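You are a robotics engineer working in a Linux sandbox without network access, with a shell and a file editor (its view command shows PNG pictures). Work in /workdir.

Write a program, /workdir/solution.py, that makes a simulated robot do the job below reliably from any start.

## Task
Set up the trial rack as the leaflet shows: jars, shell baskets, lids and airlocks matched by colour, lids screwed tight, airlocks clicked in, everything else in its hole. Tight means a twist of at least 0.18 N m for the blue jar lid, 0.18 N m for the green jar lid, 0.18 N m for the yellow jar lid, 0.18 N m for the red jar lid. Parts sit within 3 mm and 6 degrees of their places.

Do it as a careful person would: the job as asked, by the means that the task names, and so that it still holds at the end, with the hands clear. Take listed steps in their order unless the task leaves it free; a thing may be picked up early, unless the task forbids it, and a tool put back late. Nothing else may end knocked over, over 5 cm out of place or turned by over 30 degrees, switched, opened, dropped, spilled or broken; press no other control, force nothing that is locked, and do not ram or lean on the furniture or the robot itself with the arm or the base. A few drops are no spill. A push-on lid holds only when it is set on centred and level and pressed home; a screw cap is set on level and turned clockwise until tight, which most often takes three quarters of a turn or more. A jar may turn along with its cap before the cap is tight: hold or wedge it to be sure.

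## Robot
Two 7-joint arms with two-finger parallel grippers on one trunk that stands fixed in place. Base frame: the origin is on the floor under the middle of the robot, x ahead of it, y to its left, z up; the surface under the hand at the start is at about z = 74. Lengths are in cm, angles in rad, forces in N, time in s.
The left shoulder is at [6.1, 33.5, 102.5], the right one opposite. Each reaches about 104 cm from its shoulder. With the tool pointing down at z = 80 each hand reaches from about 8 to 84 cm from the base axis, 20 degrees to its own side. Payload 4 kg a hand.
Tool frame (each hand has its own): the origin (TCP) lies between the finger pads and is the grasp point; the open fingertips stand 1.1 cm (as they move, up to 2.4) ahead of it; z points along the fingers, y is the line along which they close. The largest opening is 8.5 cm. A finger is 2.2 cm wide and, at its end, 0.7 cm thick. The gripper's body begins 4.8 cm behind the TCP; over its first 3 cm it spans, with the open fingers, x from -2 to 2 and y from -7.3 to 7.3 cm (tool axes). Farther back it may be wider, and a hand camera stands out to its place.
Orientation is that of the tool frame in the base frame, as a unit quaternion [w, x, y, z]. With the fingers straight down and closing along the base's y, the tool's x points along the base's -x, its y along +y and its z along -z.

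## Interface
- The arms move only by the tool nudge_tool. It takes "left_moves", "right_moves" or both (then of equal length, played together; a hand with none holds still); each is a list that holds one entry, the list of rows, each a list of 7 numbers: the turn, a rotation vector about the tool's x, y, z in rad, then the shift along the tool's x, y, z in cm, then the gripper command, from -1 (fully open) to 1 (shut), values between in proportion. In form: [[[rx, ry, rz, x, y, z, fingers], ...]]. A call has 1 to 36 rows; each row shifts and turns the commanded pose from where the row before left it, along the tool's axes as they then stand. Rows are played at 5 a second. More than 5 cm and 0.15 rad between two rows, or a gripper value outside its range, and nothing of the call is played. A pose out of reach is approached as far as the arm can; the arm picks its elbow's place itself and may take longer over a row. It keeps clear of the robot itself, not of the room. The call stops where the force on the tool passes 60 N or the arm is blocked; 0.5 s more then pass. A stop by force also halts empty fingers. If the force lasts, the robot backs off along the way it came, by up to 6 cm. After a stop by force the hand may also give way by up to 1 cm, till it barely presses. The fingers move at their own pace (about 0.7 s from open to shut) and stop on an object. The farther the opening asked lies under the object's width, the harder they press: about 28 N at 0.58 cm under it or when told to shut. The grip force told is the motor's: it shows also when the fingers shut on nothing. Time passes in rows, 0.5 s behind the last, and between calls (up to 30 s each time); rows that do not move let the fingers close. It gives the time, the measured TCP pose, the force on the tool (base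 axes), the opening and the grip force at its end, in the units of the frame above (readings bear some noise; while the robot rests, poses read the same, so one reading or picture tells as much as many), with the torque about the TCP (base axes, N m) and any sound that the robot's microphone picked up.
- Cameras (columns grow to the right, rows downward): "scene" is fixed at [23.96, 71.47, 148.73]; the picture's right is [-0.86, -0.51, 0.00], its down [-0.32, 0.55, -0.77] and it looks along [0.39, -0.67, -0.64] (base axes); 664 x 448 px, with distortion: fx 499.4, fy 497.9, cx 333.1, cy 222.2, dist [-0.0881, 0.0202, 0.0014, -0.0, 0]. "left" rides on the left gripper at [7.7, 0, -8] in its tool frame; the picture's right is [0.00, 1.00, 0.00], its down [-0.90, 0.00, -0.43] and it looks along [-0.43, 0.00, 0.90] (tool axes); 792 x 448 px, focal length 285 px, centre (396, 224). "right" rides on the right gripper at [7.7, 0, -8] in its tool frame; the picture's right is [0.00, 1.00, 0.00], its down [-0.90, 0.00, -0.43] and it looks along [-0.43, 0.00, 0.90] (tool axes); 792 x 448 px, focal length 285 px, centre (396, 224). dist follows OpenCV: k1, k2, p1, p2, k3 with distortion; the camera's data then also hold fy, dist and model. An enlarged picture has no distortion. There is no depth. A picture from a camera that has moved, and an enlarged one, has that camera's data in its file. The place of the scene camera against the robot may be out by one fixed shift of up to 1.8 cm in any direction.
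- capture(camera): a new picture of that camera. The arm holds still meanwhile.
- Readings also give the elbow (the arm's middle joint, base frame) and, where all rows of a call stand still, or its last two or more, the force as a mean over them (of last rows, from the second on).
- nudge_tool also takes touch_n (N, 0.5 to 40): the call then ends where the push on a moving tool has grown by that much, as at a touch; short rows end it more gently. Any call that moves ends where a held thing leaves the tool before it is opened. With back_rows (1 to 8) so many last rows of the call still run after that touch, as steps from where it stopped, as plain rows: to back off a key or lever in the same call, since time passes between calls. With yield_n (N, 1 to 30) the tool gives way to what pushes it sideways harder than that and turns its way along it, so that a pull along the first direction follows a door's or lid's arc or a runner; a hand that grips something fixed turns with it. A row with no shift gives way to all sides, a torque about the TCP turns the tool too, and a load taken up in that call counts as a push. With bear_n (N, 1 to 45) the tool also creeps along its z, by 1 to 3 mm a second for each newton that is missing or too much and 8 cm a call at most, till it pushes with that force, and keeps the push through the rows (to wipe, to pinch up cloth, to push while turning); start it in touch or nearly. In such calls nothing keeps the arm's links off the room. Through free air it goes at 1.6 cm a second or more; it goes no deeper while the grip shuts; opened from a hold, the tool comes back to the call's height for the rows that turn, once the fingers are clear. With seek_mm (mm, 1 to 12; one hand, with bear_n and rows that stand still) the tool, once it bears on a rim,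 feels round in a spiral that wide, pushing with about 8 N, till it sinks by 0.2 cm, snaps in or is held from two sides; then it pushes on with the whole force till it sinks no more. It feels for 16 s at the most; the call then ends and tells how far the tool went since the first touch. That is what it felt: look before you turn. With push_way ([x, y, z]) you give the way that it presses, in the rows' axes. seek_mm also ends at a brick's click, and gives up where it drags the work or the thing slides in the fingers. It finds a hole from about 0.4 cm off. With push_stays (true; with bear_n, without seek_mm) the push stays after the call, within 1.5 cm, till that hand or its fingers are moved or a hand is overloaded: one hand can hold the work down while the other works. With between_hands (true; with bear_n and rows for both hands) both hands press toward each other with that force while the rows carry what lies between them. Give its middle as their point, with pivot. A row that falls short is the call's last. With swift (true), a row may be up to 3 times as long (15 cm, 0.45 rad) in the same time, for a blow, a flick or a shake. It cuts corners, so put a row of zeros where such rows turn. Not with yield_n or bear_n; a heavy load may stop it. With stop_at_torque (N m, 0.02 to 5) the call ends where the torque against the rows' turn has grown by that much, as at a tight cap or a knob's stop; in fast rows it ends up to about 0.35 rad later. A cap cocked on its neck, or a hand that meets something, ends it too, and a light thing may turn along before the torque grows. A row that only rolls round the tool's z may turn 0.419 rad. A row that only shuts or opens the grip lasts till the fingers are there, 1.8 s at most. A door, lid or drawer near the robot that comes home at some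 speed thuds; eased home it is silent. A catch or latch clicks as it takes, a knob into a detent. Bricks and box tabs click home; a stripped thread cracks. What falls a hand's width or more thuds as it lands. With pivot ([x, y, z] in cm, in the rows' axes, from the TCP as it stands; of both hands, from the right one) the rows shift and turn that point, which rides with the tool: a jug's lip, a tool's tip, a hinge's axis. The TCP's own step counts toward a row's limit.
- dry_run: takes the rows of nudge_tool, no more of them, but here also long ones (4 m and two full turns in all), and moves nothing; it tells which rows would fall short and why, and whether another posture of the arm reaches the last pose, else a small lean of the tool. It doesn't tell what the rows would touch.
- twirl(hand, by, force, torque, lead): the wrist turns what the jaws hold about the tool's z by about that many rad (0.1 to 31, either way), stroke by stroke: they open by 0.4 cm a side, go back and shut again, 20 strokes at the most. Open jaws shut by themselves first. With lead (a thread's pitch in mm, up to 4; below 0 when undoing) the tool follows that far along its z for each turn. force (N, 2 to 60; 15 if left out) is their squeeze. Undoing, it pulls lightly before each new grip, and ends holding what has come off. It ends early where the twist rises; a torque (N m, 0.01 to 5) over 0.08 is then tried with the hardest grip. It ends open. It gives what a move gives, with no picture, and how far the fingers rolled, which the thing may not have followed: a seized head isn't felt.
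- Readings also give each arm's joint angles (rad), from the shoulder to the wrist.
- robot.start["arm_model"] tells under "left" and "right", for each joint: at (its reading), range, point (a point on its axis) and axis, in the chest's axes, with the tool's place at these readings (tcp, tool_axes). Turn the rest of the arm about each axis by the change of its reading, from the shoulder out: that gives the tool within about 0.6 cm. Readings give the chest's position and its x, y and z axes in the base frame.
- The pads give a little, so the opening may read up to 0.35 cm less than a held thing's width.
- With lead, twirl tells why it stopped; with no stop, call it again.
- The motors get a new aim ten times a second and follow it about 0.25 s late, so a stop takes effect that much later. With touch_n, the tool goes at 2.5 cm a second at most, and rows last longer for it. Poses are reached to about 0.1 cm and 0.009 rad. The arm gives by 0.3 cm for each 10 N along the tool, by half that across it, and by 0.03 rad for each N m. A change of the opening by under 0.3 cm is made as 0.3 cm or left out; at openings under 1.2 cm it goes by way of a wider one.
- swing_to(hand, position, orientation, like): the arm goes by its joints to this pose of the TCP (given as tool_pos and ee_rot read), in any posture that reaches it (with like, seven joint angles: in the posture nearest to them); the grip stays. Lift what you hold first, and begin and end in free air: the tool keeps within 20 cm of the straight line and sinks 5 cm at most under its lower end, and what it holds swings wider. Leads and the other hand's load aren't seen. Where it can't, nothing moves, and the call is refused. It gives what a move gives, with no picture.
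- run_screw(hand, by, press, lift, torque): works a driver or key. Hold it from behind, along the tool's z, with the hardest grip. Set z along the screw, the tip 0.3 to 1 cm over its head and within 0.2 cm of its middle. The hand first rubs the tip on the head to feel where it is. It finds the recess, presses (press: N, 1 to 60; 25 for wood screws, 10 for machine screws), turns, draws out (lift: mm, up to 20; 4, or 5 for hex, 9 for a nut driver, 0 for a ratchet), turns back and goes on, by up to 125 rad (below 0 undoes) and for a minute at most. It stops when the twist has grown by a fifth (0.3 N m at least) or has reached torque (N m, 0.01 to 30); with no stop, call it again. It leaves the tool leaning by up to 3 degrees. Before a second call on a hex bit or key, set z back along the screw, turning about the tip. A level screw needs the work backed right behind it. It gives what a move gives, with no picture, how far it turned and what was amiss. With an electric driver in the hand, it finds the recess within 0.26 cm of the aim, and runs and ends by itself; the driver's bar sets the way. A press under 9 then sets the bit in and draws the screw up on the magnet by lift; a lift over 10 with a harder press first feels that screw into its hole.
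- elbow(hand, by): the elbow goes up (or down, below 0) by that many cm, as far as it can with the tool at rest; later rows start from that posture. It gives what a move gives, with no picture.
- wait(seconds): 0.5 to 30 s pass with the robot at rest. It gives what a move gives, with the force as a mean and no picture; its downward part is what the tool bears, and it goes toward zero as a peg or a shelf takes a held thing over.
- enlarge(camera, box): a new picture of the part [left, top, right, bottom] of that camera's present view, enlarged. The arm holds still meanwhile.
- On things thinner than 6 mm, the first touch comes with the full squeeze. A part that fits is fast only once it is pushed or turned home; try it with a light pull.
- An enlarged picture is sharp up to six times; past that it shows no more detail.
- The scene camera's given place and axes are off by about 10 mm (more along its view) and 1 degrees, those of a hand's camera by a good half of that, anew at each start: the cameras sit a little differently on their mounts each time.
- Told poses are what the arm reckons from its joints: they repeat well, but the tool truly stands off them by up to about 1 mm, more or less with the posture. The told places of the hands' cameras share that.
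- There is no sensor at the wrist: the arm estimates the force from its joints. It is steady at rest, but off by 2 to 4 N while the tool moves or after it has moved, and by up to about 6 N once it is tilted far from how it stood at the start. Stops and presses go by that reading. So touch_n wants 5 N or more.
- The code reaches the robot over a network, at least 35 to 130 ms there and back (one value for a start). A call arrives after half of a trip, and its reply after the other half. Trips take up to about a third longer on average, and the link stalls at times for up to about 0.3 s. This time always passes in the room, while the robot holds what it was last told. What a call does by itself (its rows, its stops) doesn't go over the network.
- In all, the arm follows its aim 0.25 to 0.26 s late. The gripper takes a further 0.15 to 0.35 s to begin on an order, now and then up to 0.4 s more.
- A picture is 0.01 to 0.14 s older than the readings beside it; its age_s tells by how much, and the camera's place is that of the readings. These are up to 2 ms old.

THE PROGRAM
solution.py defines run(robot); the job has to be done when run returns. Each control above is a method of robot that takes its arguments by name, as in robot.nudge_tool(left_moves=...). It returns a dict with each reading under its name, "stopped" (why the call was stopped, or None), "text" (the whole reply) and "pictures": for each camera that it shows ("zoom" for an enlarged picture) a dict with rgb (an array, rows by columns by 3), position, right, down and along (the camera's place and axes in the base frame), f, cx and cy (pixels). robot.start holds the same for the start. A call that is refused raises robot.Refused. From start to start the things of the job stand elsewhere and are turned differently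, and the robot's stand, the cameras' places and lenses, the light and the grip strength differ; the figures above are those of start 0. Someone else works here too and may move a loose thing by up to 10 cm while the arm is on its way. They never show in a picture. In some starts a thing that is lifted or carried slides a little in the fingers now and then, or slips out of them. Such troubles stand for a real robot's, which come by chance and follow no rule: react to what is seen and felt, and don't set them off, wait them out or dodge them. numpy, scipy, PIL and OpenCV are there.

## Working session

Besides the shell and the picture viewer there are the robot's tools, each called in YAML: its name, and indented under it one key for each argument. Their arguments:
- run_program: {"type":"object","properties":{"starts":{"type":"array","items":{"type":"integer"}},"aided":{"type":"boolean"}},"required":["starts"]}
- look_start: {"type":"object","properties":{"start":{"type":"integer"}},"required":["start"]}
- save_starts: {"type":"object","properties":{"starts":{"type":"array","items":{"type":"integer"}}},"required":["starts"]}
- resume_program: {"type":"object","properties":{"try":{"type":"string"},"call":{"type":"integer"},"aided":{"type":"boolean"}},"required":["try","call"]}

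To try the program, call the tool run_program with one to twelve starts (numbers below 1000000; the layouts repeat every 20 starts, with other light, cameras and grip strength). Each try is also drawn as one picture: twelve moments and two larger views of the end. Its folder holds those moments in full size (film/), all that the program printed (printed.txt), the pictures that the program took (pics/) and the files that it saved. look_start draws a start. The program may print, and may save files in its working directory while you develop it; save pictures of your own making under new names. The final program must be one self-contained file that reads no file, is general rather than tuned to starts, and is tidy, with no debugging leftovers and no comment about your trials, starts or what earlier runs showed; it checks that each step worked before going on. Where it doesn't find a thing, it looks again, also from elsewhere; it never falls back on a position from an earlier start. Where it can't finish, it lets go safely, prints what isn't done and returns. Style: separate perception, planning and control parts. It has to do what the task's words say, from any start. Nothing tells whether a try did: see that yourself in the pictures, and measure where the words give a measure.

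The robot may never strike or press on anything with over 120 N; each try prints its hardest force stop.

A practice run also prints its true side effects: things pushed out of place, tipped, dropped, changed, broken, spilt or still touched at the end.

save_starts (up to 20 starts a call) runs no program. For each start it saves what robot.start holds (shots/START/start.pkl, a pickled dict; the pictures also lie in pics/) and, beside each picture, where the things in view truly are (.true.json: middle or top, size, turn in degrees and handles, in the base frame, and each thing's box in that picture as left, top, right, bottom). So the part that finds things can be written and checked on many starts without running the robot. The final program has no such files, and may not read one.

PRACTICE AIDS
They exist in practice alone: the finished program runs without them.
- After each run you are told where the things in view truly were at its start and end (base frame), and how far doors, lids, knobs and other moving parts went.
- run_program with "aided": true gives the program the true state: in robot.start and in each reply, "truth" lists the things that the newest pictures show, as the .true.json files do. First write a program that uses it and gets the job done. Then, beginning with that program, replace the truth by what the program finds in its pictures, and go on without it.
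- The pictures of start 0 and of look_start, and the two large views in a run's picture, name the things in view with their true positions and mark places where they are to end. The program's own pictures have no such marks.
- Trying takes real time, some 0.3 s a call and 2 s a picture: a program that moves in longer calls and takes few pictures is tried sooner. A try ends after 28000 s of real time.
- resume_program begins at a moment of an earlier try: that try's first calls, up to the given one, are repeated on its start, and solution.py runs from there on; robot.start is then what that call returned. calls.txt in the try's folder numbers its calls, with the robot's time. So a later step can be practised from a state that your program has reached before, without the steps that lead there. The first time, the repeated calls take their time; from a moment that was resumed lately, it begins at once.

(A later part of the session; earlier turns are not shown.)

```bash
cd /workdir; cat src/30_perception.py | head -330
```

```text
# ======================================================================================================
# Perception
# ======================================================================================================

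def label_pixels(rgb, balance):
    """Sorts the pixels by their colour; balance holds the camera's gains for red, green and blue."""
    red, green, blue = cv2.split(cv2.GaussianBlur(rgb, (0, 0), 0.6) * balance + 4)
    warm, cool = np.log(red / green), np.log(blue / green)
    light = np.maximum(np.maximum(red, green), blue)
    tests = (
        (BLACK, (light < 20) | ((light < 48) & (np.hypot(warm - 0.05, cool + 0.08) < 0.27))),
        (BLUE, (cool - warm > 0.15) & (cool > 0.08)),
        (GREEN, warm < -0.1 - 0.25 * np.maximum(cool + 0.35, 0)),
        (PINK, (warm > 0.3) & (cool > 0.02)),
        (RED, (warm > 0.95) & (cool > -0.62)),
        (ROSY, (warm + 0.7 * cool > 0.44) & (cool > -0.5)),
        (ORANGE, (warm > 0.76) & (cool < -0.6)),
        (YELLOW, (warm < 0.4) & (cool < -0.45 - 1.3 * np.maximum(warm, 0.1))),
        (AMBER, cool < -0.2 - 1.6 * np.maximum(warm, 0.4)),
        (WHITE, (warm < 0.2) & (cool > -0.36) & (blue > 138)),
        (PALE, (warm < 0.2) & (cool > -0.36)),
    )
    return np.select([test for _, test in tests], [label for label, _ in tests], WOOD).astype(np.uint8)


def wood_balance(pictures):
    """Gains that give the wood, which fills most of these pictures, its usual colour."""
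    pixels = np.concatenate([rgb[:250:3, ::3].reshape(-1, 3) for rgb in pictures])
    return (np.array([140, 96, 57]) / np.median(pixels, axis=0)).astype(np.float32)


def likelihood_table():
    """How much a pixel's label speaks for (above zero) or against a face of each paint."""
    table = np.full((ANY + 1, HIDDEN + 1), -0.4, np.float32)
    table[:, WOOD] = -1
    for label in range(BLUE, HIDDEN):
        table[label, label] = 1
    for paint, label, value in ((RED, ROSY, 0.8), (PINK, ROSY, 0.6), (RED, ORANGE, 0.2), (ORANGE, RED, 0.3),
                                (YELLOW, AMBER, 0.5), (AMBER, YELLOW, 0.3), (AMBER, WOOD, -0.25), (ORANGE, WOOD, -0.5),
                                (PALE, WOOD, -0.5), (PALE, WHITE, 1), (WHITE, PALE, 0), (BLACK, PALE, 0.2)):
        table[paint, label] = value
    for paint, wood, pale in ((CREAM, 0.02, 0.1), (MESH, -0.15, 0.4), (GLASS, -0.15, 0.25), (PLAIN, 0.3, 0.3)):
        table[paint] = -0.5 if paint == PLAIN else -0.05
        table[paint, WOOD], table[paint, [PALE, WHITE]] = wood, pale
    table[CREAM, WHITE] = 0.3
    table[NOT_WHITE] = 0
    table[NOT_WHITE, [PALE, WHITE]] = -0.4, -1
    table[ANY] = table[:, HIDDEN] = 0
    return table


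LIKELIHOOD = likelihood_table()


class View:
    """One picture of a hand's camera; hulls are sets of points around the robot's own parts, which hide the scene."""

    def __init__(self, hand, picture, balance, mount, hulls):
        self.hand = hand
        axes = np.array([picture["right"], picture["down"], picture["along"]]).T
        self.told = pose(picture["position"], Rotation.from_matrix(axes).as_matrix())
        self.camera, self.tool = self.told @ mount, self.told @ inverse(Gripper.CAMERA)
        self.focal, self.centre = picture["f"], np.array([picture["cx"], picture["cy"]]) - 0.5
        self.rgb, self.hulls = np.ascontiguousarray(picture["rgb"], np.uint8), hulls
        self.all_labels = label_pixels(self.rgb.astype(np.float32), balance)
        self.all_labels[[0, -1]] = self.all_labels[:, [0, -1]] = HIDDEN
        self.set_mount(mount)

    def set_mount(self, mount):
        """Takes over how the camera truly sits against its told place, and blanks out the robot."""
        self.camera, self.labels = self.told @ mount, self.all_labels.copy()
        for hull in self.hulls:
            self.blank(hull, 5)

    def blank(self, points, margin, only=None):
        """Hides the pixels within the outline of some points, or just those with certain labels."""
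        local = (points - self.eye) @ self.camera[:3, :3]
        if local[:, 2].max() < 2:
            return
        outline = cv2.convexHull(self.pixels(np.maximum(local, [-np.inf, -np.inf, 0.4])).round().astype(np.int32))
        mask = cv2.polylines(cv2.fillConvexPoly(np.zeros_like(self.labels), outline, 1), [outline], True, 1, 2 * margin) > 0
        self.labels[mask if only is None else mask & np.isin(self.labels, only)] = HIDDEN

    def blank_wide_patches(self, labels, area):
        """Hides the patches of these labels that are larger than this area, if they lie at the rack's height."""
        count, patches = cv2.connectedComponents(np.isin(self.all_labels, labels).astype(np.uint8))
        rows, columns = np.nonzero(patches)
        rays = np.c_[(np.c_[columns, rows] - self.centre) / self.focal, np.ones(len(rows))]
        depths = (self.eye[2] - Rack.TOP) / np.maximum(-rays @ self.camera[2, :3], 0.3)
        areas = np.bincount(patches[rows, columns], (depths / self.focal) ** 2 / np.linalg.norm(rays, axis=1), count)
        self.labels[(areas > area)[patches]] = HIDDEN

    def variant(self, labels=None, frame=np.eye(4)):
        """A copy with other labels, or carried along by a frame."""
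        other = copy.copy(self)
        other.labels = (self.labels if labels is None else labels).copy()
        other.camera, other.tool = frame @ self.camera, frame @ self.tool
        return other

    @property
    def eye(self):
        return self.camera[:3, 3]

    def project(self, points):
        return self.pixels((points - self.eye) @ self.camera[:3, :3])

    def pixels(self, local):
        return local[..., :2] * (self.focal / np.maximum(local[..., 2:], 0.01)) + self.centre

    def label_at(self, pixels):
        rows, columns = self.labels.shape
        return self.labels[np.clip(pixels[..., 1] + 0.5, 0, rows - 1).astype(np.intp),
                           np.clip(pixels[..., 0] + 0.5, 0, columns - 1).astype(np.intp)]

    def shows(self, points):
        return self.label_at(self.project(points)) != HIDDEN


@dataclass(eq=False)
class Thing:
    """Something with a model, a label for its OWN paint, and a pose once it is found."""
    name: str
    model: object
    own: int = ANY
    kind: Kind = None
    colour: str = None
    pose: np.ndarray = None

    def paints(self, paints):
        return np.where(paints == OWN, self.own, paints)

    @property
    def middle(self):
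        return apply(self.pose, [self.model.middle])[0]

    def at(self, place):
        return replace(self, pose=place)


def colour_scores(thing, poses, views):
    """How well the pictures' colours bear out each of a stack of poses: an area, summed over the views."""
    model, total = thing.model, np.zeros(len(poses))
    table, patches = LIKELIHOOD[thing.paints(model.patch_paints)], model.patches.astype(np.float32)
    for view in views:
        local = (inverse(view.camera) @ poses).astype(np.float32)
        pixels = view.pixels(patches @ np.swapaxes(local[:, :3, :3], 1, 2) + local[:, None, :3, 3])
        shown = np.maximum(unit(inverse(local)[:, :3, 3] - model.middle) @ model.patch_normals.T, 0)
        total += np.sum(shown * table[np.arange(len(patches)), view.label_at(pixels)], 1)
    return total


@dataclass
class Evidence:
    """What edges tell about a twist of a thing: normal equations, and how many of the edges fit."""
    matrix: np.ndarray
    vector: np.ndarray
    fitting: float = 0
    expected: float = 0

    def __add__(self, other):
        return Evidence(*(a + b for a, b in zip(vars(self).values(), vars(other).values())))

    def blurred(self, spread):
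        """The same, allowing for an unknown twist of this size that is common to all of the edges."""
        damping = np.linalg.inv(np.eye(6) + self.matrix * np.square(spread))
        return Evidence(damping @ self.matrix, damping @ self.vector, self.fitting, self.expected)

    @property
    def support(self):
        return self.fitting / (self.expected + 4)


def in_sight(points, eye, blockers):
    seen, ways = np.ones(len(points), bool), unit(points - eye)
    for other in blockers:
        near = seen & (np.linalg.norm(np.cross(other.middle - eye, ways), axis=1) < other.model.radius)
        if near.any():
            back = inverse(other.pose)
            seen[near] = ~other.model.hides(apply(back, points[near]), apply(back, [eye])[0], 0.12)
    return seen


def visible_edges(thing, view, blockers, glass=False):
    edges = thing.model.edges(apply(inverse(thing.pose), [view.eye])[0])
    rot = thing.pose[:3, :3]
    edges = Edges(apply(thing.pose, edges.points), edges.along @ rot.T, edges.inward @ rot.T, thing.paints(edges.paints))
    edges = edges.only(view.shows(edges.points) & (glass | (edges.paints != GLASS)))
    return edges.only(in_sight(edges.points, view.eye, blockers))


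def colour_share(thing, views, blockers):
    """How much of what the views should show of a thing's own colour they do show."""
    shape, matches = thing.model, [np.ones(2)]
    for view in views:
        eye = apply(inverse(thing.pose), [view.eye])[0]
        facing = (shape.patch_paints == OWN) & (np.sum(unit(shape.patch_normals) * unit(eye - shape.patches), 1) > 0.2)
        points = apply(thing.pose, shape.patches[facing & ~shape.hides(shape.patches, eye, -0.09)])
        labels = view.label_at(view.project(points))[in_sight(points, view.eye, blockers)]
        matches.append(LIKELIHOOD[thing.own, labels[labels != HIDDEN]] >= 0)
    return np.concatenate(matches).mean()


def trace_edges(edges, view, reach):
    """Looks across each edge for the step that the picture shows there.

    Gives the edges' normals in the picture, the offsets along them in pixels (nan: none found), and which edges
    could not be found even at their true place, since they lie against the same colour or against something hidden.
    """
    at = view.project(edges.points)
    along, inward = (view.project(edges.points + 0.01 * unit(way)) - at for way in (edges.along, edges.inward))
    normals = unit(along[:, ::-1] * [1, -1])
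    normals *= np.where(np.sum(normals * inward, 1) > 0, -1, 1)[:, None]
    steps = np.arange(-reach - 3, reach + 3.1, 0.5)
    grid = (at[:, None] + steps[:, None] * normals[:, None]).astype(np.float32)
    side = (0.7 * unit(along)[:, None]).astype(np.float32)
    colours = sum(cv2.remap(view.rgb, grid + k * side, None, cv2.INTER_CUBIC).astype(np.float32) for k in (-1, 0, 1)) / 3
    slope = np.linalg.norm(ndimage.gaussian_filter1d(colours, 1.2, axis=1, order=1), axis=2)
    exact = np.linalg.norm(ndimage.gaussian_filter1d(colours.clip(1) ** 2.2, 1.2, axis=1, order=1), axis=2)
    labels = view.label_at(grid)
    match = LIKELIHOOD[edges.paints[:, None], labels].clip(-0.5, 0.5)
    drop = ndimage.correlate1d(match, np.r_[np.ones(5), np.zeros(1), -np.ones(5)] / 5, axis=1)
    clear = ndimage.maximum_filter1d(labels, 9, axis=1) != HIDDEN
    peak = (exact >= np.roll(exact, 1, 1)) & (exact > np.roll(exact, -1, 1)) & (np.abs(steps) <= reach)
    merit = np.sqrt(slope) * (0.3 + drop) * (peak & clear & (slope > 1.5)) * np.exp(-(steps / reach) ** 2)
    rows, best = np.arange(len(at)), merit.argmax(1)
    before, top, after = (exact[rows, np.clip(best + k, 0, len(steps) - 1)] for k in (-1, 0, 1))
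    offsets = steps[best] + 0.25 * (after - before) / np.maximum(2 * top - before - after, 1e-6)
    offsets[merit[rows, best] < 0.1] = np.nan
    return normals, offsets, np.minimum(merit[rows, best], 1.5) / 1.5, clear[:, len(steps) // 2]


def edge_evidence(thing, view, blockers, reach):
    edges = visible_edges(thing, view, blockers)
    if len(edges.points) == 0:
        return Evidence(np.zeros((6, 6)), np.zeros(6))
    normals, offsets, trust, clear = trace_edges(edges, view, reach)
    found = np.isfinite(offsets)
    local = (edges.points[found] - view.eye) @ view.camera[:3, :3]
    pull = np.c_[normals[found], -np.sum(normals[found] * local[:, :2], 1) / local[:, 2]] * view.focal / local[:, 2:]
    pull = pull @ view.camera[:3, :3].T
    jacobian = np.c_[pull, np.cross(edges.points[found] - thing.middle, pull)]
    weights = trust[found] / (1 + (offsets[found] / (0.25 * reach)) ** 2) / 0.6 ** 2
    fitting = np.abs(offsets) < 1.3
    return Evidence(jacobian.T * weights @ jacobian, jacobian.T * weights @ offsets[found],
                    fitting.sum(), (fitting | clear).sum())


def spread(shift, tilt, lift=None, yaw=None):
    return np.array([shift, shift, shift if lift is None else lift, tilt, tilt, tilt if yaw is None else yaw])


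POSTURE_ERROR = spread(0.04, 0.0015)       # by which the camera stands off its reckoned place, anew in each posture


def fit_edges(thing, views, blockers, doubt, reaches=(5, 3, 2, 2)):
    """The pose that lays a thing's edges on those of the pictures, within the doubt of its present pose."""
    place, weight = thing.pose, np.diag(1 / doubt ** 2) if doubt.ndim == 1 else np.linalg.inv(doubt)
    for reach in reaches:
        total = Evidence(weight, weight @ twist_between(place, thing.pose, thing.model.middle))
        for view in views:
            total += edge_evidence(thing.at(place), view, blockers, reach).blurred(POSTURE_ERROR)
        place = moved(place, np.linalg.solve(total.matrix, total.vector), thing.model.middle)
    return place, total


def climb(thing, poses, views, scatter, rounds, rng, settle=None, count=120):
    """Improves a stack of poses by trying ever closer neighbours of the best ones; gives the best and its score."""
    for k in range(rounds + 1):
        poses = settle(poses) if settle else poses
        scores = colour_scores(thing, poses, views)
        order = np.argsort(-scores)[:8]
        best = poses[order]
        twists = rng.normal(size=(count, 6)) * scatter * 0.7 ** k * rng.uniform(0.2, 1, (count, 1))
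        poses = np.concatenate([best, moved(best[rng.integers(len(best), size=count)], twists, thing.model.middle)])
    return best[0], scores[order[0]]


def find_rack(rack, views, rng):
    """Searches the whole table for the rack's row of labels."""
    grid = np.array(list(itertools.product(np.arange(35, 86, 1.2), np.arange(-36, 37, 2.0), np.arange(-0.6, 0.61, 0.1))))
    poses = pose(np.c_[grid[:, :2], np.full(len(grid), Rack.TOP)], turn(grid[:, 2:] * Z))
    scores = np.concatenate([colour_scores(rack, part, views) for part in np.array_split(poses, 20)])
    place, score = climb(rack, poses[np.argsort(-scores)[:8]], views, spread(0.8, 0, 0, 0.05), 5, rng)
    return place if score > 14 else None


def sight_rack(rack, view, rng, roughly):
    """The rack's pose as one view alone shows it, and the evidence for it."""
    if roughly:
        rack = rack.at(climb(rack, rack.pose[None], [view], spread(1.0, 0, 0.5, 0.02), 6, rng)[0])
    doubt, reaches = (spread(0.6, 0.015), (6, 4, 3, 2, 2)) if roughly else (spread(0.2, 0.005), (3, 2, 2))
    place, _ = fit_edges(rack, [view], [], doubt, reaches)
    return place, edge_evidence(rack.at(place), view, [], 2).blurred(POSTURE_ERROR)


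def anchored(view, rack, blockers):
    """The view, set right by the rack's edges in it; this takes out most of the error of the arm's posture."""
    place, evidence = fit_edges(rack, [view], [other for other in blockers if other.kind], spread(0.15, 0.002), (6, 4, 3, 2))
    return view.variant(frame=rack.pose @ inverse(place)) if evidence.support > 0.6 else view


def calibrate(rack, views, rng):
    """Fits the rack's pose, and the way that each camera sits on its mount, to the rack's edges in many views."""
    mounts = {hand: np.eye(4) for hand in HANDS}
    weight = 1 / np.r_[spread(30, 0.001, 0.06, 1), spread(0.6, 0.012), spread(0.6, 0.012)] ** 2
    for roughly in (True, True, False):
        sightings = []
        for view in views:
            place, evidence = sight_rack(rack, view, rng, roughly)
            if evidence.support > 0.65 and evidence.fitting > (120 if roughly else 40):
                sightings.append((view, inverse(view.camera) @ place, evidence))
        for _ in range(3):
            level = pose([0, 0, Rack.TOP], turn(rotvec_of(rack.pose[:3, :3]) * Z))
            wanted = [twist_between(rack.pose, level, 0 * X) * [0, 0, 1, 1, 1, 0]]
            wanted += [twist_between(mounts[hand], np.eye(4), 0 * X) for hand in HANDS]
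            matrix, vector = np.diag(weight), weight * np.concatenate(wanted)
            for view, seen, evidence in sightings:
                camera, rot, first = view.told @ mounts[view.hand], view.told[:3, :3], 6 + 6 * HANDS.index(view.hand)
                link = np.eye(6, 18)
                link[:, first:first + 6] = -np.block([[rot, np.cross(rot.T, rack.middle - camera[:3, 3]).T], [0 * rot, rot]])
                matrix += link.T @ evidence.matrix @ link
                vector += link.T @ evidence.matrix @ twist_between(rack.pose, camera @ seen, 0 * X)
            twists = np.linalg.solve(matrix, vector).reshape(3, 6)
            rack = rack.at(moved(rack.pose, twists[0], 0 * X))
            mounts = {hand: moved(mounts[hand], twist, 0 * X) for hand, twist in zip(HANDS, twists[1:])}
        for view in views:
            view.set_mount(mounts[view.hand])
    return rack.pose, mounts, min(sum(view.hand == hand for view, _, _ in sightings) for hand in HANDS)
```

```bash
cd /workdir; cat src/30_perception.py | tail -n +331
```

```text
def find_leaflet(leaflet, rack, views, rng):
    """The leaflet stands somewhere behind the rack."""
    count = 2000
    feet = apply(rack.pose, rng.uniform([8, -45, 0], [40, 45, 0], (count, 3))) + (Rack.TABLE - Rack.TOP) * Z
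    poses = pose(feet, turn(rng.uniform(-0.9, 0.9, (count, 1)) * Z) @ turn(Leaflet.LEAN * Y))
    best = np.argsort(-colour_scores(leaflet, poses, views[::2]))[:30]
    place, score = climb(leaflet, poses[best], views, spread(3, 0, 0, 0.12), 8, rng)
    return fit_edges(leaflet.at(place), views, [], spread(1.0, 0.02, 0.1), (8, 6, 4, 3))[0] if score > 300 else None


class Finder:
    """Looks for loose parts in a set of views, after blanking out what is accounted for."""

    def __init__(self, views, scene, rng):
        self.views, self.rack, self.leaflet, self.rng = views, scene.rack, scene.leaflet, rng
        self.unexplained, self.known = {view: view.variant() for view in views}, list(scene.fixtures)
        corners = np.array(list(itertools.product((-4.4, 2.7), (-2.9, 2.9), (0,))))
        for view in self.unexplained.values():
            view.blank_wide_patches([YELLOW], 150)
            view.blank_wide_patches([WHITE], 45)
            for colour, pocket in Rack.POCKETS.items():
                view.blank(apply(self.rack.pose, pocket + corners), 2, only=[COLOUR_LABEL[colour], ROSY, ORANGE, AMBER, WHITE])
        for thing in scene.located():
            self._account_for(thing)

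    def _account_for(self, thing):
        shape = thing.model
        coloured = shape.vertices[[k + step for k, paint in enumerate(shape.paints) if paint == OWN for step in (0, 1)]]
        for view in self.unexplained.values():
            view.blank(apply(thing.pose, coloured.reshape(-1, 3)), 2, only=np.flatnonzero(LIKELIHOOD[thing.own] > 0))
            view.blank(apply(thing.pose, shape.skin), 1, only=[PALE, WHITE])
        self.known.append(thing)

    def _views_at(self, point):
        return [self.unexplained[view] for view in nearest_views(self.views, point)]

    def _votes(self, label, pixels):
        """For each point of a grid, how much the views agree that it shows this colour."""
        hits = misses = 0
        for view, at in zip(self.unexplained.values(), pixels):
            patches = cv2.morphologyEx((LIKELIHOOD[label] > 0.4)[view.labels].astype(np.uint8), cv2.MORPH_OPEN, np.ones((2, 2)))
            seen = view.variant(np.where(cv2.dilate(patches, np.ones((9, 9))), label, view.labels)).label_at(at)
            hits, misses = hits + (seen == label), misses + (seen == WOOD)
        return ndimage.gaussian_filter(np.where(hits >= min(2, len(self.views)), hits / (hits + 1.5 * misses + 1), 0), 0.7)

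    def _guesses(self, thing, spot):
        """The best poses about a spot, standing and otherwise, each with its score."""
        views, shape = self._views_at(spot), thing.model
        anchor = shape.patches[shape.patch_paints == OWN].mean(0)
        for upright, count in ((True, 200), (False, 900)):
            tilts = np.zeros(count) if upright else self.rng.choice([0.9, 1.45, 1.57, 1.57, 1.57, np.pi], count)
            rots = turn(self.rng.uniform(0, 2 * np.pi, (count, 1)) * Z) @ turn(tilts[:, None] * Y)
            poses = pose(spot + self.rng.normal(size=(count, 3)) - rots @ anchor, rots)
            place, score = climb(thing, poses, views, spread(0.9, 0 if upright else 0.3, yaw=0.4), 4, self.rng,
                                 self._settled(thing), 60)
            yield score / max(len(views), 3), thing.at(place)

    def _settled(self, thing):
        """Keeps poses out of the table, and from floating far over what lies under them."""
        def settle(poses):
            lowest = (thing.model.skin @ poses[:, 2, :3].T).min(0) + poses[:, 2, 3]
            under = Rack.floor(apply(inverse(self.rack.pose), poses[:, :3, 3]) * [0.8, 0.9, 1]) + Rack.TOP
            return shifted(poses, (np.clip(lowest, Rack.TABLE - 0.1, under + 2.0) - lowest)[:, None] * Z)
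        return settle

    def _variants(self, thing):
        """Fitted poses that the colours alone can't tell from this one."""
        views = nearest_views(self.views, thing.middle)
        place, _ = climb(thing, thing.pose[None], self._views_at(thing.middle), spread(0.3, 0.1), 4, self.rng,
                         self._settled(thing), 80)
        places = [place]
        if thing.kind.reversed_about:
            places.append(place @ pose(2 * thing.kind.reversed_about * Z, turn(np.pi * X)))
            places = [place for place in places if place[2, 2] > -0.45]
        for place in places:
            yield thing.at(fit_edges(thing.at(place), views, self.known, spread(0.5, 0.15))[0])

    def _judge(self, thing):
        """Support for a pose by edges and colours, and the pose itself, stood exactly on the floor if that fits as well."""
        views = nearest_views(self.views, thing.middle)
        place, evidence = locate(thing, views, self.known)
        colours = colour_scores(thing, place[None], self._views_at(thing.middle))[0] / max(len(views), 3)
        merit = colours * evidence.support * outline_strength(thing.at(place), views, self.known) ** 2
        likely = np.interp(angle_between(place[:3, 2], Z), [0, 0.02, 0.35, 0.6, 1.1, 1.35, 1.9, np.pi], [1.15, 1, 1, 0.6, 0.6, 1, 1, 0.85])
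        return merit * likely * (evidence.support > 0.68 and merit > 0.45), thing.at(place)

    def _identify(self, things, spot):
        guesses = sorted((guess for thing in things for guess in self._guesses(thing, spot)), key=lambda guess: -guess[0])
        verdicts = [self._judge(variant) for score, guess in guesses[:3] if score > max(0.8, 0.65 * guesses[0][0])
                    for variant in self._variants(guess)]
        merit, thing = max(verdicts, key=lambda verdict: verdict[0], default=(0, None))
        return thing if merit > 0 else None

    def confirm(self, thing):
        """The thing's fitted pose, if it is about where its pose says."""
        merit, thing = self._judge(thing)
        if merit > 0:
            self._account_for(thing)
            return thing.pose
        return None

    def search(self, things, low, high):
        """Gives poses for those of the things that are found between two corners."""
        grid = np.stack(np.meshgrid(*(np.arange(a, b, 0.9) for a, b in zip(low, high)), indexing="ij"), -1)
        pixels = [view.project(grid.astype(np.float32)).astype(np.float32) for view in self.views]
        room = grid[..., 2] > Rack.TABLE
        if self.leaflet.pose is not None:
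            room &= self.leaflet.model.distance(apply(inverse(self.leaflet.pose), grid)) > 1.8
        found = {}
        for label in sorted({thing.own for thing in things}):
            wanted, untried, misses = [thing for thing in things if thing.own == label], room.copy(), 0
            while wanted and misses < 5:
                votes = self._votes(label, pixels) * untried
                if votes.max() < 0.15:
                    break
                spot = grid[np.unravel_index(votes.argmax(), votes.shape)]
                untried &= np.linalg.norm(grid - spot, axis=-1) > 2.5
                thing = self._identify(wanted, spot)
                if thing:
                    found[thing.name] = thing.pose
                    wanted = [other for other in wanted if other.name != thing.name]
                    self._account_for(thing)
                misses += not thing
        return found


def nearest_views(views, point, count=6):
    return sorted((view for view in views if view.shows(point)), key=lambda view: np.linalg.norm(view.eye - point))[:count]


def outline_strength(thing, views, blockers):
    """How strongly the pictures show all of a thing's edges, the faint ones of glass too."""
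    strengths = [np.zeros(20)]
    for view in views:
        edges = visible_edges(thing, view, blockers, glass=True)
        if len(edges.points):
            _, offsets, trust, _ = trace_edges(edges, view, 2)
            strengths.append(np.where(np.abs(offsets) < 1.0, trust, 0))
    return np.concatenate(strengths).mean()


def locate(thing, views, blockers):
    """Fits a thing's edges; where it proves to stand on the board or the table, it is set exactly so."""
    place, evidence = fit_edges(thing, views, blockers, spread(0.4, 0.12), (3, 2))
    for floor in (Rack.BOARD, Rack.TABLE):
        if place[2, 2] > np.cos(0.2) and abs(place[2, 3] - floor) < 0.45:
            level = moved(place, np.r_[0, 0, 0, swing(place[:3, 2], Z)], 1.6 * thing.model.middle)
            level[2, 3] = floor
            level, level_evidence = fit_edges(thing.at(level), views, blockers, spread(0.3, 0.0005, 0.04, 0.15), (3, 2, 2))
            if level_evidence.support > evidence.support - 0.07:
                return level, level_evidence
    return place, evidence


def fit_held(thing, tool, views, blockers, rng):
    """A held part's pose and the support for it. The pads fix it sideways, but it may have slid or swivelled."""
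    back = inverse(tool)
    thing, views = thing.at(back @ thing.pose), [view.variant(frame=back) for view in views]
    blockers = [other.at(back @ other.pose) for other in blockers]
    firm, evidence = fit_edges(thing, views, blockers, np.array([0.15, 0.12, 0.12, 0.008, 0.02, 0.01]), (5, 3, 2, 2))
    fits = [(evidence.support + 0.05, firm)]
    guesses = moved(thing.pose, rng.normal(size=(500, 6)) * [0.7, 0, 1.0, 0, 0.25, 0], thing.model.middle)
    coloured, _ = climb(thing, guesses, views, np.array([0.3, 0, 0.4, 0, 0.1, 0]), 5, rng)
    for place in (firm, coloured):
        for reaches in ((10, 7, 4), (3, 2, 2)):
            place, evidence = fit_edges(thing.at(place), views, blockers, np.array([0.5, 0.1, 0.5, 0.006, 0.12, 0.01]), reaches)
        fits.append((evidence.support, place))
    support, place = max(fits, key=lambda fit: fit[0])
    return tool @ place, support


class Scene:
    """What is known of the things on the table. A part without a pose is not found yet, lost or in a hand."""

    def __init__(self, rng):
        self.rng = rng
        self.rack, self.leaflet, self.fixtures = Thing("rack", Rack()), Thing("leaflet", Leaflet()), []
        self.handled, self.fastened = set(), set()         # the latter: lids that are tight, airlocks that have clicked
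        self.parts = [Thing(f"{colour} {kind.name}", kind.shape, COLOUR_LABEL[colour], kind, colour)
                      for kind in (JAR, BASKET, LID, AIRLOCK) for colour in COLOURS]
        self.parts += [Thing(kind.name, kind.shape, own, kind)
                       for kind, own in ((FUNNEL, PINK), (BOTTLE, AMBER), (MARKER, WHITE), (CUP, ORANGE))]

    def set_rack(self, place):
        self.rack.pose = place
        self.fixtures = [Thing("fixture", shape, pose=place @ pose([*at, Rack.BOARD - Rack.TOP])) for at, shape in Rack.FIXTURES]

    def located(self):
        return [part for part in self.parts if part.pose is not None]

    def solids(self, but=None):
        return self.fixtures + [part for part in self.located() if but is None or part.name != but.name]

    def below(self, part):
        """The part that has to be in its place before this one, if any."""
        return next((other for other in self.parts if other.kind is STANDS_ON.get(part.kind) and other.colour == part.colour), None)

    def seat(self, part):
        """The pose in which a part belongs. Where it goes on another part, it follows that one's play in the pocket."""
        hole = Rack.POCKETS[part.colour] if part.colour else Rack.HOLES[part.kind]
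        seat, below = self.rack.pose @ pose(hole + part.kind.seat * Z), self.below(part)
        if below and self.is_seated(below):
            seat[:2, 3] = (seat[:2, 3] + 2 * below.middle[:2]) / 3
        return seat

    def height_over_seat(self, part):
        """For a part that stands upright in line with its seat; otherwise infinite."""
        if part.pose is None:
            return np.inf
        local = inverse(self.seat(part)) @ part.pose
        in_line = np.linalg.norm(apply(local, [part.model.middle])[0, :2]) < 0.3 and angle_between(local[:3, 2], Z) < 0.09
        return local[2, 3] if in_line else np.inf

    def is_seated(self, part):
        return -0.9 < self.height_over_seat(part) < 0.22

    def is_engaged(self, part):
        """Whether a part has gone into or onto what takes it, be it all the way or not."""
        return -0.9 < self.height_over_seat(part) < part.kind.entry - part.kind.seat - 0.15

    def is_done(self, part):
        return self.is_seated(part) and (part in self.fastened or part.kind not in (LID, AIRLOCK))

    def is_covered(self, part):
        return any(self.below(other) is part and self.is_engaged(other) for other in self.parts)

    def refit(self, part, views, doubt):
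        """Makes a part's pose fit fresh views; it loses its pose if they don't bear it out."""
        others = self.solids(part)
        place, evidence = fit_edges(part, views, others, doubt, (8, 5, 3, 2, 2))
        share = colour_share(part.at(place), views, others)
        part.pose = place if evidence.support > 0.6 and (share > 0.55 or evidence.fitting > 100) else None
        return part.pose is not None

    def revise(self, views, parts):
        """Holds the parts' poses against fresh views. Those that are not there lose their pose, and are returned."""
        lost = []
        for part in parts:
            seen_in, others = nearest_views(views, part.middle), self.solids(part)
            place, evidence = fit_edges(part, seen_in, others, spread(0.25, 0.01, 0.1, 0.03), (5, 3, 2))
            share = colour_share(part, seen_in, others)
            if (evidence.expected > 30 and evidence.support < 0.5 and share < 0.7) or (share < 0.3 and evidence.fitting < 50):
                lost.append(part)
            elif len(seen_in) > 2 and evidence.support > 0.75 and np.linalg.norm(part.at(place).middle - part.middle) > 0.3:
                part.pose = locate(part.at(place), seen_in, others)[0]
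        for part in lost:
            part.pose = None
        return lost

    def is_complete(self):
        return all(thing.pose is not None for thing in (self.leaflet, *self.parts))

    def update(self, views):
        """Checks what is known against views of the whole table, and searches them for the rest."""
        if self.leaflet.pose is None:
            self.leaflet.pose = find_leaflet(self.leaflet, self.rack, views, self.rng)
        self.revise(views, [part for part in self.located() if not self.is_covered(part)])
        missing = [part for part in self.parts if part.pose is None]
        if not missing:
            return
        finder, centre = Finder(views, self, self.rng), self.rack.pose[:3, 3]
        for part in missing:
            usual = [self.seat(part)] * (part in self.handled) + [self.rack.pose @ pose(Rack.MARKER_STAND)] * (part.kind is MARKER)
            part.pose = next((place for place in (finder.confirm(part.at(place)) for place in usual) if place is not None), None)
        found = finder.search([part for part in missing if part.pose is None], centre + [-30, -68, -4.3], centre + [28, 68, 8])
        for part in missing:
            part.pose = found.get(part.name, part.pose)
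            if part.kind is MARKER and part.pose is not None and part.pose[0, 0] < 0:
                part.pose = spun(part.pose, [np.pi])[0]
```

```bash
cd /workdir; cat src/40_kinematics.py src/50_planning.py
```

```text
# ======================================================================================================
# Kinematics
# ======================================================================================================

class Kinematics:
    """One arm's joints, for stacks of postures at a time."""

    ELBOW_OUT = -0.6                                         # third joint of the preferred posture
    USABLE = np.array([[-2.7, 2.7], [-2.0, 2.0], [-2.7, 2.7], [0.2, 2.4], [-2.6, 2.6], [-1.95, 1.95], [-2.85, 2.85]])

    def __init__(self, hand, start):
        model = start["arm_model"][hand]
        chest = pose(start["chest position"], np.array(start["chest axes"]).T)
        self.side = SIDE[hand]
        self.at = np.array(model["at"])
        self.points = apply(chest, model["point"])
        self.axes = unit(np.array(model["axis"]) @ chest[:3, :3].T)
        self.tool = chest @ pose(model["tcp"], Rotation.from_matrix(np.array(model["tool_axes"]).T).as_matrix())
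        self.shoulder = self.points[1]
        self.screws = np.zeros((7, 4, 4))
        self.screws[:, :3, :3] = np.cross(np.eye(3), self.axes[:, None])
        self.screws[:, :3, 3] = np.cross(self.points, self.axes)

    def forward(self, joints):
        """Tool poses, and a point and the direction of each joint's axis."""
        angles = (joints - self.at)[..., None, None]
        frames = np.eye(4) + np.sin(angles) * self.screws + (1 - np.cos(angles)) * (self.screws @ self.screws)
        for k in range(1, 7):
            frames[:, k] = frames[:, k - 1] @ frames[:, k]
        rots = frames[..., :3, :3]
        return (frames[:, -1] @ self.tool, (rots @ self.points[..., None])[..., 0] + frames[..., :3, 3],
                (rots @ self.axes[..., None])[..., 0])

    def solve(self, goals):
        """Preferred postures for tool poses, and how far each keeps from the joints' usable ends (< 0: no)."""
        goals = goals.reshape(-1, 4, 4)
        joints = np.tile([0.0, 0.7, self.ELBOW_OUT, 1.1, 0.35, 1.4, 0.0], (len(goals), 1))
        offset = goals[:, :3, 3] - 31 * goals[:, :3, 2] - self.shoulder
        joints[:, 0] = -self.side * np.arctan2(offset[:, 1], offset[:, 0]) - 0.3
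        tools, _, axes = self.forward(joints)
        wanted = (turn(swing(goals[:, :3, 2], tools[:, :3, 2])) @ goals[:, :3, :1])[..., 0]
        joints[:, 6] = np.arctan2(np.sum(np.cross(tools[:, :3, 0], wanted) * axes[:, 6], 1),
                                  np.sum(tools[:, :3, 0] * wanted, 1))
        free = [0, 1, 3, 4, 5, 6]
        for _ in range(16):
            tools, points, axes = self.forward(joints)
            error = np.hstack([(goals[:, :3, 3] - tools[:, :3, 3]) / 30,
                               rotvec_of(goals[:, :3, :3] @ tools[:, :3, :3].transpose(0, 2, 1))])
            jac = np.concatenate([np.cross(axes, tools[:, None, :3, 3] - points) / 30, axes], 2)[:, free]
            step = np.linalg.solve(jac @ jac.transpose(0, 2, 1) + 1e-3 * np.eye(6), jac @ error[..., None])[..., 0]
            joints[:, free] += step / np.maximum(1, np.abs(step).max(1, keepdims=True) / 0.5)
            joints[:, 3] = np.maximum(joints[:, 3], 0.08)
        joints = wrap(joints)
        margin = np.minimum(joints - self.USABLE[:, 0], self.USABLE[:, 1] - joints).min(1)
        return joints, np.where(np.linalg.norm(error, axis=1) < 0.005, margin, -1.0)

    def follow(self, joints, path):
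        """The postures that the arm takes along a path of tool poses, or None where it would leave its usable range."""
        postures = []
        for goal in path:
            for _ in range(12):
                tools, points, axes = (part[0] for part in self.forward(joints[None]))
                error = np.r_[(goal[:3, 3] - tools[:3, 3]) / 30, rotvec_of(goal[:3, :3] @ tools[:3, :3].T)]
                if np.linalg.norm(error) < 0.002:
                    break
                jac = np.hstack([np.cross(axes, tools[:3, 3] - points) / 30, axes])
                step = jac @ np.linalg.solve(jac.T @ jac + 1e-5 * np.eye(6), error)
                joints = joints + step / max(1, np.abs(step).max() / 0.15)
            else:
                return None
            if np.any(joints < self.USABLE[:, 0] - 0.08) or np.any(joints > self.USABLE[:, 1] + 0.08):
                return None
            postures.append(joints)
        return np.array(postures)

# ======================================================================================================
# Planning
# ======================================================================================================

AZIMUTHS = np.linspace(0, 2 * np.pi, 24, endpoint=False)
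TRAVEL_FLOOR = Rack.BOARD + 11.0        # what travels stays over this height, and so over any loose part
HOVER = 2.0                             # a held part is measured this far over what takes it
RELEASE_GAP = 0.45                      # by which each finger leaves a part
IDLE_OPENING = 1.4
PARKS = {hand: pose([38, 48 * SIDE[hand], 106], tool_rot(2.0 * SIDE[hand])) for hand in HANDS}


@dataclass
class Berth:
    """Where a part is to come to rest, and how far it goes down after it first meets what takes it."""
    pose: np.ndarray
    lead_in: float = 0
    push: float = 0

    def correction(self, held):
        """The least motion that takes a part from its pose into the berth."""
        local = (inverse(self.pose) @ held.pose)[:3, :3]
        yaw = rotvec_of(turn(swing(local[:, 2], Z)) @ local)[2]
        if held.kind.likeness:
            pitch = 2 * np.pi / held.kind.likeness
            yaw = round(yaw / pitch) * pitch
        return spun(self.pose, [yaw])[0] @ inverse(held.pose)


@dataclass
class Load:
    """A part in a hand: its pose in the tool frame, and the grip."""
    part: Thing
    pose: np.ndarray
    grip: Grip

    def at(self, tool):
        return self.part.at(tool @ self.pose)


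@dataclass
class Pick:
    """A way to take up a part, and the tool's pose that will then bring it to its berth."""
    cost: float
    hand: str
    grip: Grip
    opening: float
    grasp: np.ndarray           # the tool's pose in the part's frame
    release: np.ndarray = None

    def hover(self, part):
        """The tool's pose over the part. From there it comes down as steeply as it can with the part between its pads."""
        tool = part.pose @ self.grasp
        way = unit(Z - tool[2, 1] * tool[:3, 1])
        height = max(apply(part.pose, part.model.skin)[:, 2].max() + 5.0, TRAVEL_FLOOR + 2.0)
        return shifted(tool, (height - tool[2, 3]) / way[2] * way)

    def lookout(self, part):
        """Beside the hover, where the camera sees more of the part's side."""
        hover = self.hover(part)
        return shifted(hover, 3.0 * hover[:3, 0] * [1, 1, 0])


@dataclass
class Move:
    part: Thing
    pick: Pick
    berth: Berth


@dataclass
class Screwing:
    """A way to turn a lid: the tool's poses along one clockwise stroke. An upright tool can leave strokes to the wrist."""
    pick: Pick
    stroke: np.ndarray
    upright: bool


def tightness_cost(clearance):
    return np.where(clearance < 0.05, np.inf, np.interp(clearance, [0.05, 0.2, 0.4, 0.7], [5, 2, 0.6, 0]))


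def grasps(grip, tilt):
    """Tool poses in a part's frame at each of the azimuths, leant about the line along which the fingers close."""
    rots = turn(np.outer(AZIMUTHS, Z)) @ turn(tilt * Y) @ TOOL_DOWN
    return pose(grip.height * Z - (Gripper.tip(grip.width) - grip.overlap) * rots[:, :, 2], rots)


class Planner:
    """Chooses grasps, viewpoints and routes that the arms can follow and that keep clear of the scene."""

    TILTS = np.radians([0, 10, -10, 20, -20, 30, -30, 40, -40, 50, -50, 62, -62, 75, -75, 90, -90, 105, -105, 120, -120, 135, -135])
    HANDS_APART = 24.0

    def __init__(self, scene, body):
        self.scene, self.body = scene, body

    # ---- room and reach

    def clearance(self, tools, skin, but=None):
        """For each tool pose, the room that is left around a set of points which ride with it."""
        points, spare = apply(tools, skin[0]), skin[1]
        room = points[..., 2] - Rack.TABLE + 0.25
        if self.scene.rack.pose is not None:
            local = apply(inverse(self.scene.rack.pose), points)
            room = np.minimum(room, box_distance(local, *Rack.BOARD_CORNERS) + 0.25)
            room = np.minimum(room, np.minimum(34 - local[..., 0], 76 - np.abs(local[..., 1])))
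        if self.scene.leaflet.pose is not None:
            room = np.minimum(room, self.scene.leaflet.model.distance(apply(inverse(self.scene.leaflet.pose), points)) - 0.4)
        low, high = points.min((0, 1)) - 3, points.max((0, 1)) + 3
        for solid in self.scene.solids(but):
            if box_distance(solid.middle, low, high) < solid.model.radius:
                near = np.all(np.abs(points - solid.middle) < solid.model.radius + 3, axis=-1)
                room[near] = np.minimum(room[near], solid.model.distance(apply(inverse(solid.pose), points[near])))
        return (room - spare).min(-1)

    def _way_clearance(self, tools, ways, skin, but):
        """The same, for poses that are reached from the given directions."""
        room = self.clearance(tools, skin, but)
        for distance in (1.3, 2.8, 4.5):
            open_ = room > 0
            if open_.any():
                room[open_] = np.minimum(room[open_], self.clearance(shifted(tools, distance * ways)[open_], skin, but))
        return room

    def _apart(self, hand, tools):
        """Whether the hand keeps its distance from the other hand, and its wrist from the trunk."""
        backs = np.outer(np.arange(0, -32, -7.5), Z)
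        own, other = apply(tools, backs), apply(self.body.tools[other_hand(hand)], backs)
        return ((np.linalg.norm(own[:, :, None] - other, axis=-1).min((1, 2)) > self.HANDS_APART)
                & (np.linalg.norm(own[:, -1, :2], axis=1) > 24))

    def _reach_cost(self, hand, tools, wanted):
        cost = np.full(len(tools), np.inf)
        if wanted.any():
            margin = self.body.arms[hand].solve(tools[wanted])[1]
            cost[wanted] = np.where(margin < 0, np.inf, np.interp(margin, [0, 0.15, 0.4], [1.0, 0.3, 0]))
        return cost

    @staticmethod
    def _raised(tools, points, floor=TRAVEL_FLOOR):
        return shifted(tools, np.maximum(floor - apply(tools, points)[..., 2].min(-1), 0)[..., None] * Z)

    # ---- routes

    def route(self, hand, end, opening, load=None, start=None, joints=None):
        """Tool poses up, across and down to a pose, and the posture there; None if there is no such way."""
        start, joints = (self.body.tools[hand], self.body.joints[hand]) if start is None else (start, joints)
        points, spare = Gripper.skin(round(opening, 1), round(opening, 1))
        if load:
            points = np.concatenate([points, apply(load.pose, load.part.model.skin)])
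            spare = np.pad(spare, (0, len(points) - len(spare)))
        for rider in [load.pose[:3, :3], TOOL_DOWN] if load else [TOOL_DOWN]:
            for across in level_lines(start, end, rider):
                if not self._apart(hand, across).all():
                    continue
                for rise in (0, 2, 4.5, 7.5, 11):
                    top = self._raised(np.concatenate([[start], across]), points, TRAVEL_FLOOR + rise)
                    if self.clearance(top, (points, spare), load and load.part).min() > 1.0:
                        corners = [start, *top, end]
                        steps = [line(a, b, 4.5, 0.145) for a, b in zip(corners, corners[1:])]
                        path = np.concatenate([steps[0], top[:1], *steps[1:-1], top[-1:], steps[-1]])
                        postures = self.body.arms[hand].follow(joints, path)
                        if postures is not None:
                            return path, postures[-1]
                        break
        return None

    def within_reach(self, hand, tool):
        """The pose, or the nearest one that the arm can take in its preferred posture."""
        inward = unit((self.body.arms[hand].shoulder - tool[:3, 3]) * [1, 1, 0])
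        tries = sorted(itertools.product(np.arange(0, 16, 2.0), np.arange(0, 0.9, 0.15)), key=lambda t: t[0] + 15 * t[1])
        tools = np.array([pose(tool[:3, 3] + shift * inward, turn(SIDE[hand] * yaw * Z) @ tool[:3, :3]) for shift, yaw in tries])
        return tools[np.argmax(self.body.arms[hand].solve(tools)[1] > 0.08)]

    def route_to_view(self, hand, target, wanted, elevation):
        """A route to where the hand's camera sees a point, as nearly as may be from the wanted level direction."""
        grid = np.array(list(itertools.product(np.radians([0, -20, 20, -40, 40, -65, 65, -90, 90, -130, 130]), (0, 0.2),
                                               (30, 37, 44), AZIMUTHS[::2], (0, 0.35))))
        aside, steeper, distance, yaw, lean = grid.T
        level = turn(np.outer(aside, Z)) @ unit(wanted * [1, 1, 0])
        eyes = target + distance[:, None] * (level * np.cos(elevation + steeper)[:, None] + np.outer(np.sin(elevation + steeper), Z))
        rots = tool_rot(yaw, lean[:, None] * np.cross(Z, level))
        tools = pose(eyes - rots @ Gripper.CAMERA[:3, 3], rots)
        local = apply(inverse(tools @ Gripper.CAMERA), [target])[:, 0]
        right, down = local[:, :2].T / np.maximum(local[:, 2], 1)
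        usable = (np.abs(right) < 0.95) & (down > -0.5) & (down < np.where(np.abs(right) > 0.7, 0.2, -0.05))
        yawing = np.arccos(np.clip(rots[:, :, 0] @ self.body.tools[hand][:3, 0], -1, 1))
        cost = np.abs(aside) + 1.5 * steeper + 0.02 * distance + 0.15 * yawing + 0.3 * lean
        cost += self._reach_cost(hand, tools, usable & self._apart(hand, tools))
        for k in np.argsort(cost)[:25]:
            if np.isfinite(cost[k]) and self.clearance(tools[k:k + 1], Gripper.skin(1.4, 1.4))[0] > 1.5:
                found = self.route(hand, tools[k], self.body.asked[hand])
                if found:
                    return found[0]
        return None

    # ---- grasps

    def _release_cost(self, part, grip, tools):
        skin = Gripper.skin(round(grip.width + 2 * RELEASE_GAP, 1), grip.width)
        return tightness_cost(self._way_clearance(tools, Z, skin, part) + 0.15)

    def _over_berth(self, part, berth, tools):
        """The tool's poses when it brings the part in over the berth."""
        lowest = apply(berth.pose, part.model.skin)[:, 2].min()
        return shifted(tools, max(TRAVEL_FLOOR - lowest, berth.lead_in + HOVER) * Z)

    def _picks_with(self, part, berth, grip, gap, tilt):
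        frames, opening, count = grasps(grip, tilt), round(grip.width + 2 * gap, 1), len(AZIMUTHS)
        takes, releases = part.pose @ frames, berth.pose @ frames
        allowed = (np.abs(takes[:, 2, 1]) < 0.6) & (takes[:, 2, 2] < 0.2)
        if grip.quarters:
            allowed &= np.isin(np.arange(count), np.array(grip.quarters) * count // 4)
        points, spare = Gripper.skin(grip.width, grip.width)
        if not allowed.any() or part.model.distance(apply(frames[0], points[spare > 0])).min() < 0.2:
            return []
        take_cost = np.full(count, np.inf)
        ways = unit(Z - takes[:, 2:3, 1] * takes[:, :3, 1])
        take_cost[allowed] = tightness_cost(self._way_clearance(takes[allowed], ways[allowed], Gripper.skin(opening, grip.width), part))
        steps = np.arange(count) - np.arange(count)[:, None]
        paired = np.isfinite(take_cost)[:, None] & (steps % (count // (part.kind.likeness or count)) == 0)
        if not paired.any():
            return []
        release_cost = np.full(count, np.inf)
        release_cost[paired.any(0)] = self._release_cost(part, grip, releases[paired.any(0)])
        lifted = shifted(takes, max(TRAVEL_FLOOR - apply(part.pose, part.model.skin)[:, 2].min(), 0) * Z)
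        turning = np.arccos(np.clip(takes[:, :3, 0] @ releases[:, :3, 0].T, -1, 1))
        picks = []
        for hand in HANDS:
            taking = take_cost + self._reach_cost(hand, lifted, np.isfinite(take_cost) & np.isfinite(release_cost).any())
            releasing = release_cost + self._reach_cost(hand, self._over_berth(part, berth, releases),
                                                        np.isfinite(release_cost) & np.isfinite(taking).any())
            crossing = max(-SIDE[hand] * (part.middle[1] - self.scene.rack.pose[1, 3]), 0) / 15
            costs = np.where(paired, taking[:, None] + releasing + 0.12 * turning + crossing, np.inf)
            for a, b in zip(*np.unravel_index(np.argsort(costs, axis=None)[:3], costs.shape)):
                if np.isfinite(costs[a, b]):
                    picks.append(Pick(costs[a, b], hand, grip, opening, frames[a], releases[b]))
        return picks

    def picks(self, part, berth, limit=np.inf):
        """Ways to take a part to a berth that cost less than the limit, the best first."""
        options = sorted(((grip.cost + narrow + 2.0 * abs(tilt) ** 1.2, grip, gap, tilt) for grip in part.kind.grips
                          for gap, narrow in ((0.8, 0), (0.45, 0.3)) for tilt in self.TILTS), key=lambda option: option[0])
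        waiting = []
        for base, *option in options:
            while waiting and waiting[0].cost <= min(base, limit):
                yield waiting.pop(0)
            if base < limit:
                waiting += [replace(pick, cost=pick.cost + base) for pick in self._picks_with(part, berth, *option)]
                waiting.sort(key=lambda pick: pick.cost)
        yield from (pick for pick in waiting if pick.cost < limit)

    def can_follow(self, part, berth, pick):
        """Whether the arm gets through the whole of a pick from its present posture."""
        arm, take, hover = self.body.arms[pick.hand], part.pose @ pick.grasp, pick.hover(part)
        coming = self.route(pick.hand, pick.lookout(part), pick.opening)
        postures = coming and arm.follow(coming[1], [hover, *line(hover, take)])
        if postures is None:
            return False
        load, over = Load(part, inverse(pick.grasp), pick.grip), shifted(pick.release, (berth.lead_in + HOVER) * Z)
        carrying = self.route(pick.hand, over, pick.grip.width, load, take, postures[-1])
        return bool(carrying) and arm.follow(carrying[1], line(over, pick.release)) is not None

    def route_to_berth(self, hand, load, berth):
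        """A route that ends with the load hovering over its berth."""
        ways = load.part.kind.likeness or len(AZIMUTHS)
        tools = spun(berth.pose, np.arange(ways) * 2 * np.pi / ways) @ inverse(load.pose)
        overs = shifted(tools, (berth.lead_in + HOVER) * Z)
        cost = self._release_cost(load.part, load.grip, tools)
        cost += 0.12 * np.arccos(np.clip(tools[:, :3, 0] @ self.body.tools[hand][:3, 0], -1, 1))
        cost += np.minimum(self._reach_cost(hand, self._over_berth(load.part, berth, tools), np.isfinite(cost)), 3)
        for k in np.argsort(cost)[:np.isfinite(cost).sum()]:
            found = self.route(hand, overs[k], load.grip.width, load)
            if found and self.body.arms[hand].follow(found[1], line(overs[k], tools[k])) is not None:
                return found[0]
        return None

    def resting_places(self, part, near):
        """Berths on free spots of the board, standing and lying; the nearer to a point, the sooner."""
        grid = np.array(list(itertools.product(np.arange(-17, 5.1, 2), np.arange(-39, 39.1, 2), [Rack.BOARD - Rack.TOP])))
        spots = apply(self.scene.rack.pose, grid)
        room = np.full(len(spots), 9.0)
        for solid in self.scene.solids(part):
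            outline = apply(solid.pose, solid.model.skin)
            room = np.minimum(room, np.linalg.norm((spots[:, None] - outline)[..., :2], axis=-1).min(1))
        room[Rack.floor(grid) == 0] = 0
        merit = np.where(room > part.model.radius + 1, room - 0.06 * np.linalg.norm(spots - near, axis=1), -np.inf)
        rots = [] if part.kind in (AIRLOCK, FUNNEL, MARKER) else [np.eye(3)]
        rots += [turn(yaw * Z) @ turn(np.pi / 2 * Y) for yaw in np.radians([180, 135, 225, 90, 270])]
        for _ in range(3):
            if np.isfinite(merit.max()):
                spot = spots[merit.argmax()]
                merit[np.linalg.norm(spots - spot, axis=1) < 16] = -np.inf
                for rot in rots:
                    foot = spot - rot @ part.model.middle * [1, 1, 0]
                    yield Berth(pose(foot - (part.model.skin @ rot[2]).min() * Z, rot))

    def berth(self, part):
        return Berth(self.scene.seat(part), part.kind.entry - part.kind.seat, part.kind.push)

    def best_move(self, part, berth, limit=np.inf):
        picks = itertools.islice(self.picks(part, berth, limit), 15)
        return next((Move(part, pick, berth) for pick in picks if self.can_follow(part, berth, pick)), None)

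    def detour(self, part):
        """A move to a resting place, if possible to one from which the part can go on to its seat."""
        best, best_cost = None, np.inf
        for rest in self.resting_places(part, part.middle):
            move = self.best_move(part, rest, best_cost)
            if move:
                onward = self.best_move(part.at(rest.pose), self.berth(part), min(best_cost - move.pick.cost, 20))
                cost = move.pick.cost + (onward.pick.cost if onward else 20)
                if cost < best_cost:
                    best, best_cost = move, cost
        return best

    def next_move(self, parts):
        """The easiest move of one of the parts to its seat; else one to a resting place, of a part or of its neighbour."""
        best = None
        for part in parts:
            best = self.best_move(part, self.berth(part), best.pick.cost if best else 7) or best
            if best and best.pick.cost < 1:
                break
        neighbours = [other for other in self.scene.located() if other not in parts and not self.scene.is_engaged(other)
                      and any(np.linalg.norm(other.middle - part.middle) < 9 for part in parts)]
        return best or next(filter(None, map(self.detour, parts + neighbours)), None)

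    def screwings(self, lid):
        """Ways to screw a lid down, the best first."""
        grip, count = LID.grips[0], len(AZIMUTHS)
        opening = round(grip.width + 2 * RELEASE_GAP, 1)
        for tilt in np.radians([0, 6, -6, 10, -10, 15, -15, 22, -22]):
            frames, found = grasps(grip, tilt), []
            clear = self.clearance(shifted(lid.pose @ frames, -0.6 * Z), Gripper.skin(opening, grip.width), lid) > 0.05
            for hand in HANDS:
                cost = self._reach_cost(hand, shifted(lid.pose @ frames, 3.5 * Z), clear)
                for first in range(count):
                    stroke = (first - np.arange(9 if tilt == 0 else 7)) % count
                    if np.isfinite(cost[stroke]).all():
                        crossing = -0.02 * SIDE[hand] * (lid.pose[1, 3] - self.scene.rack.pose[1, 3])
                        yawing = 0.1 * angle_between((lid.pose @ frames[first])[:3, 0], self.body.tools[hand][:3, 0])
                        pick = Pick(cost[stroke].max() + crossing + yawing, hand, grip, opening, frames[first])
                        found.append(Screwing(pick, frames[stroke], tilt == 0 and clear.all()))
            for screwing in sorted(found, key=lambda screwing: screwing.pick.cost)[:4]:
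                coming = self.route(screwing.pick.hand, screwing.pick.lookout(lid), opening)
                if coming and self.body.arms[screwing.pick.hand].follow(coming[1], lid.pose @ screwing.stroke) is not None:
                    yield screwing
```

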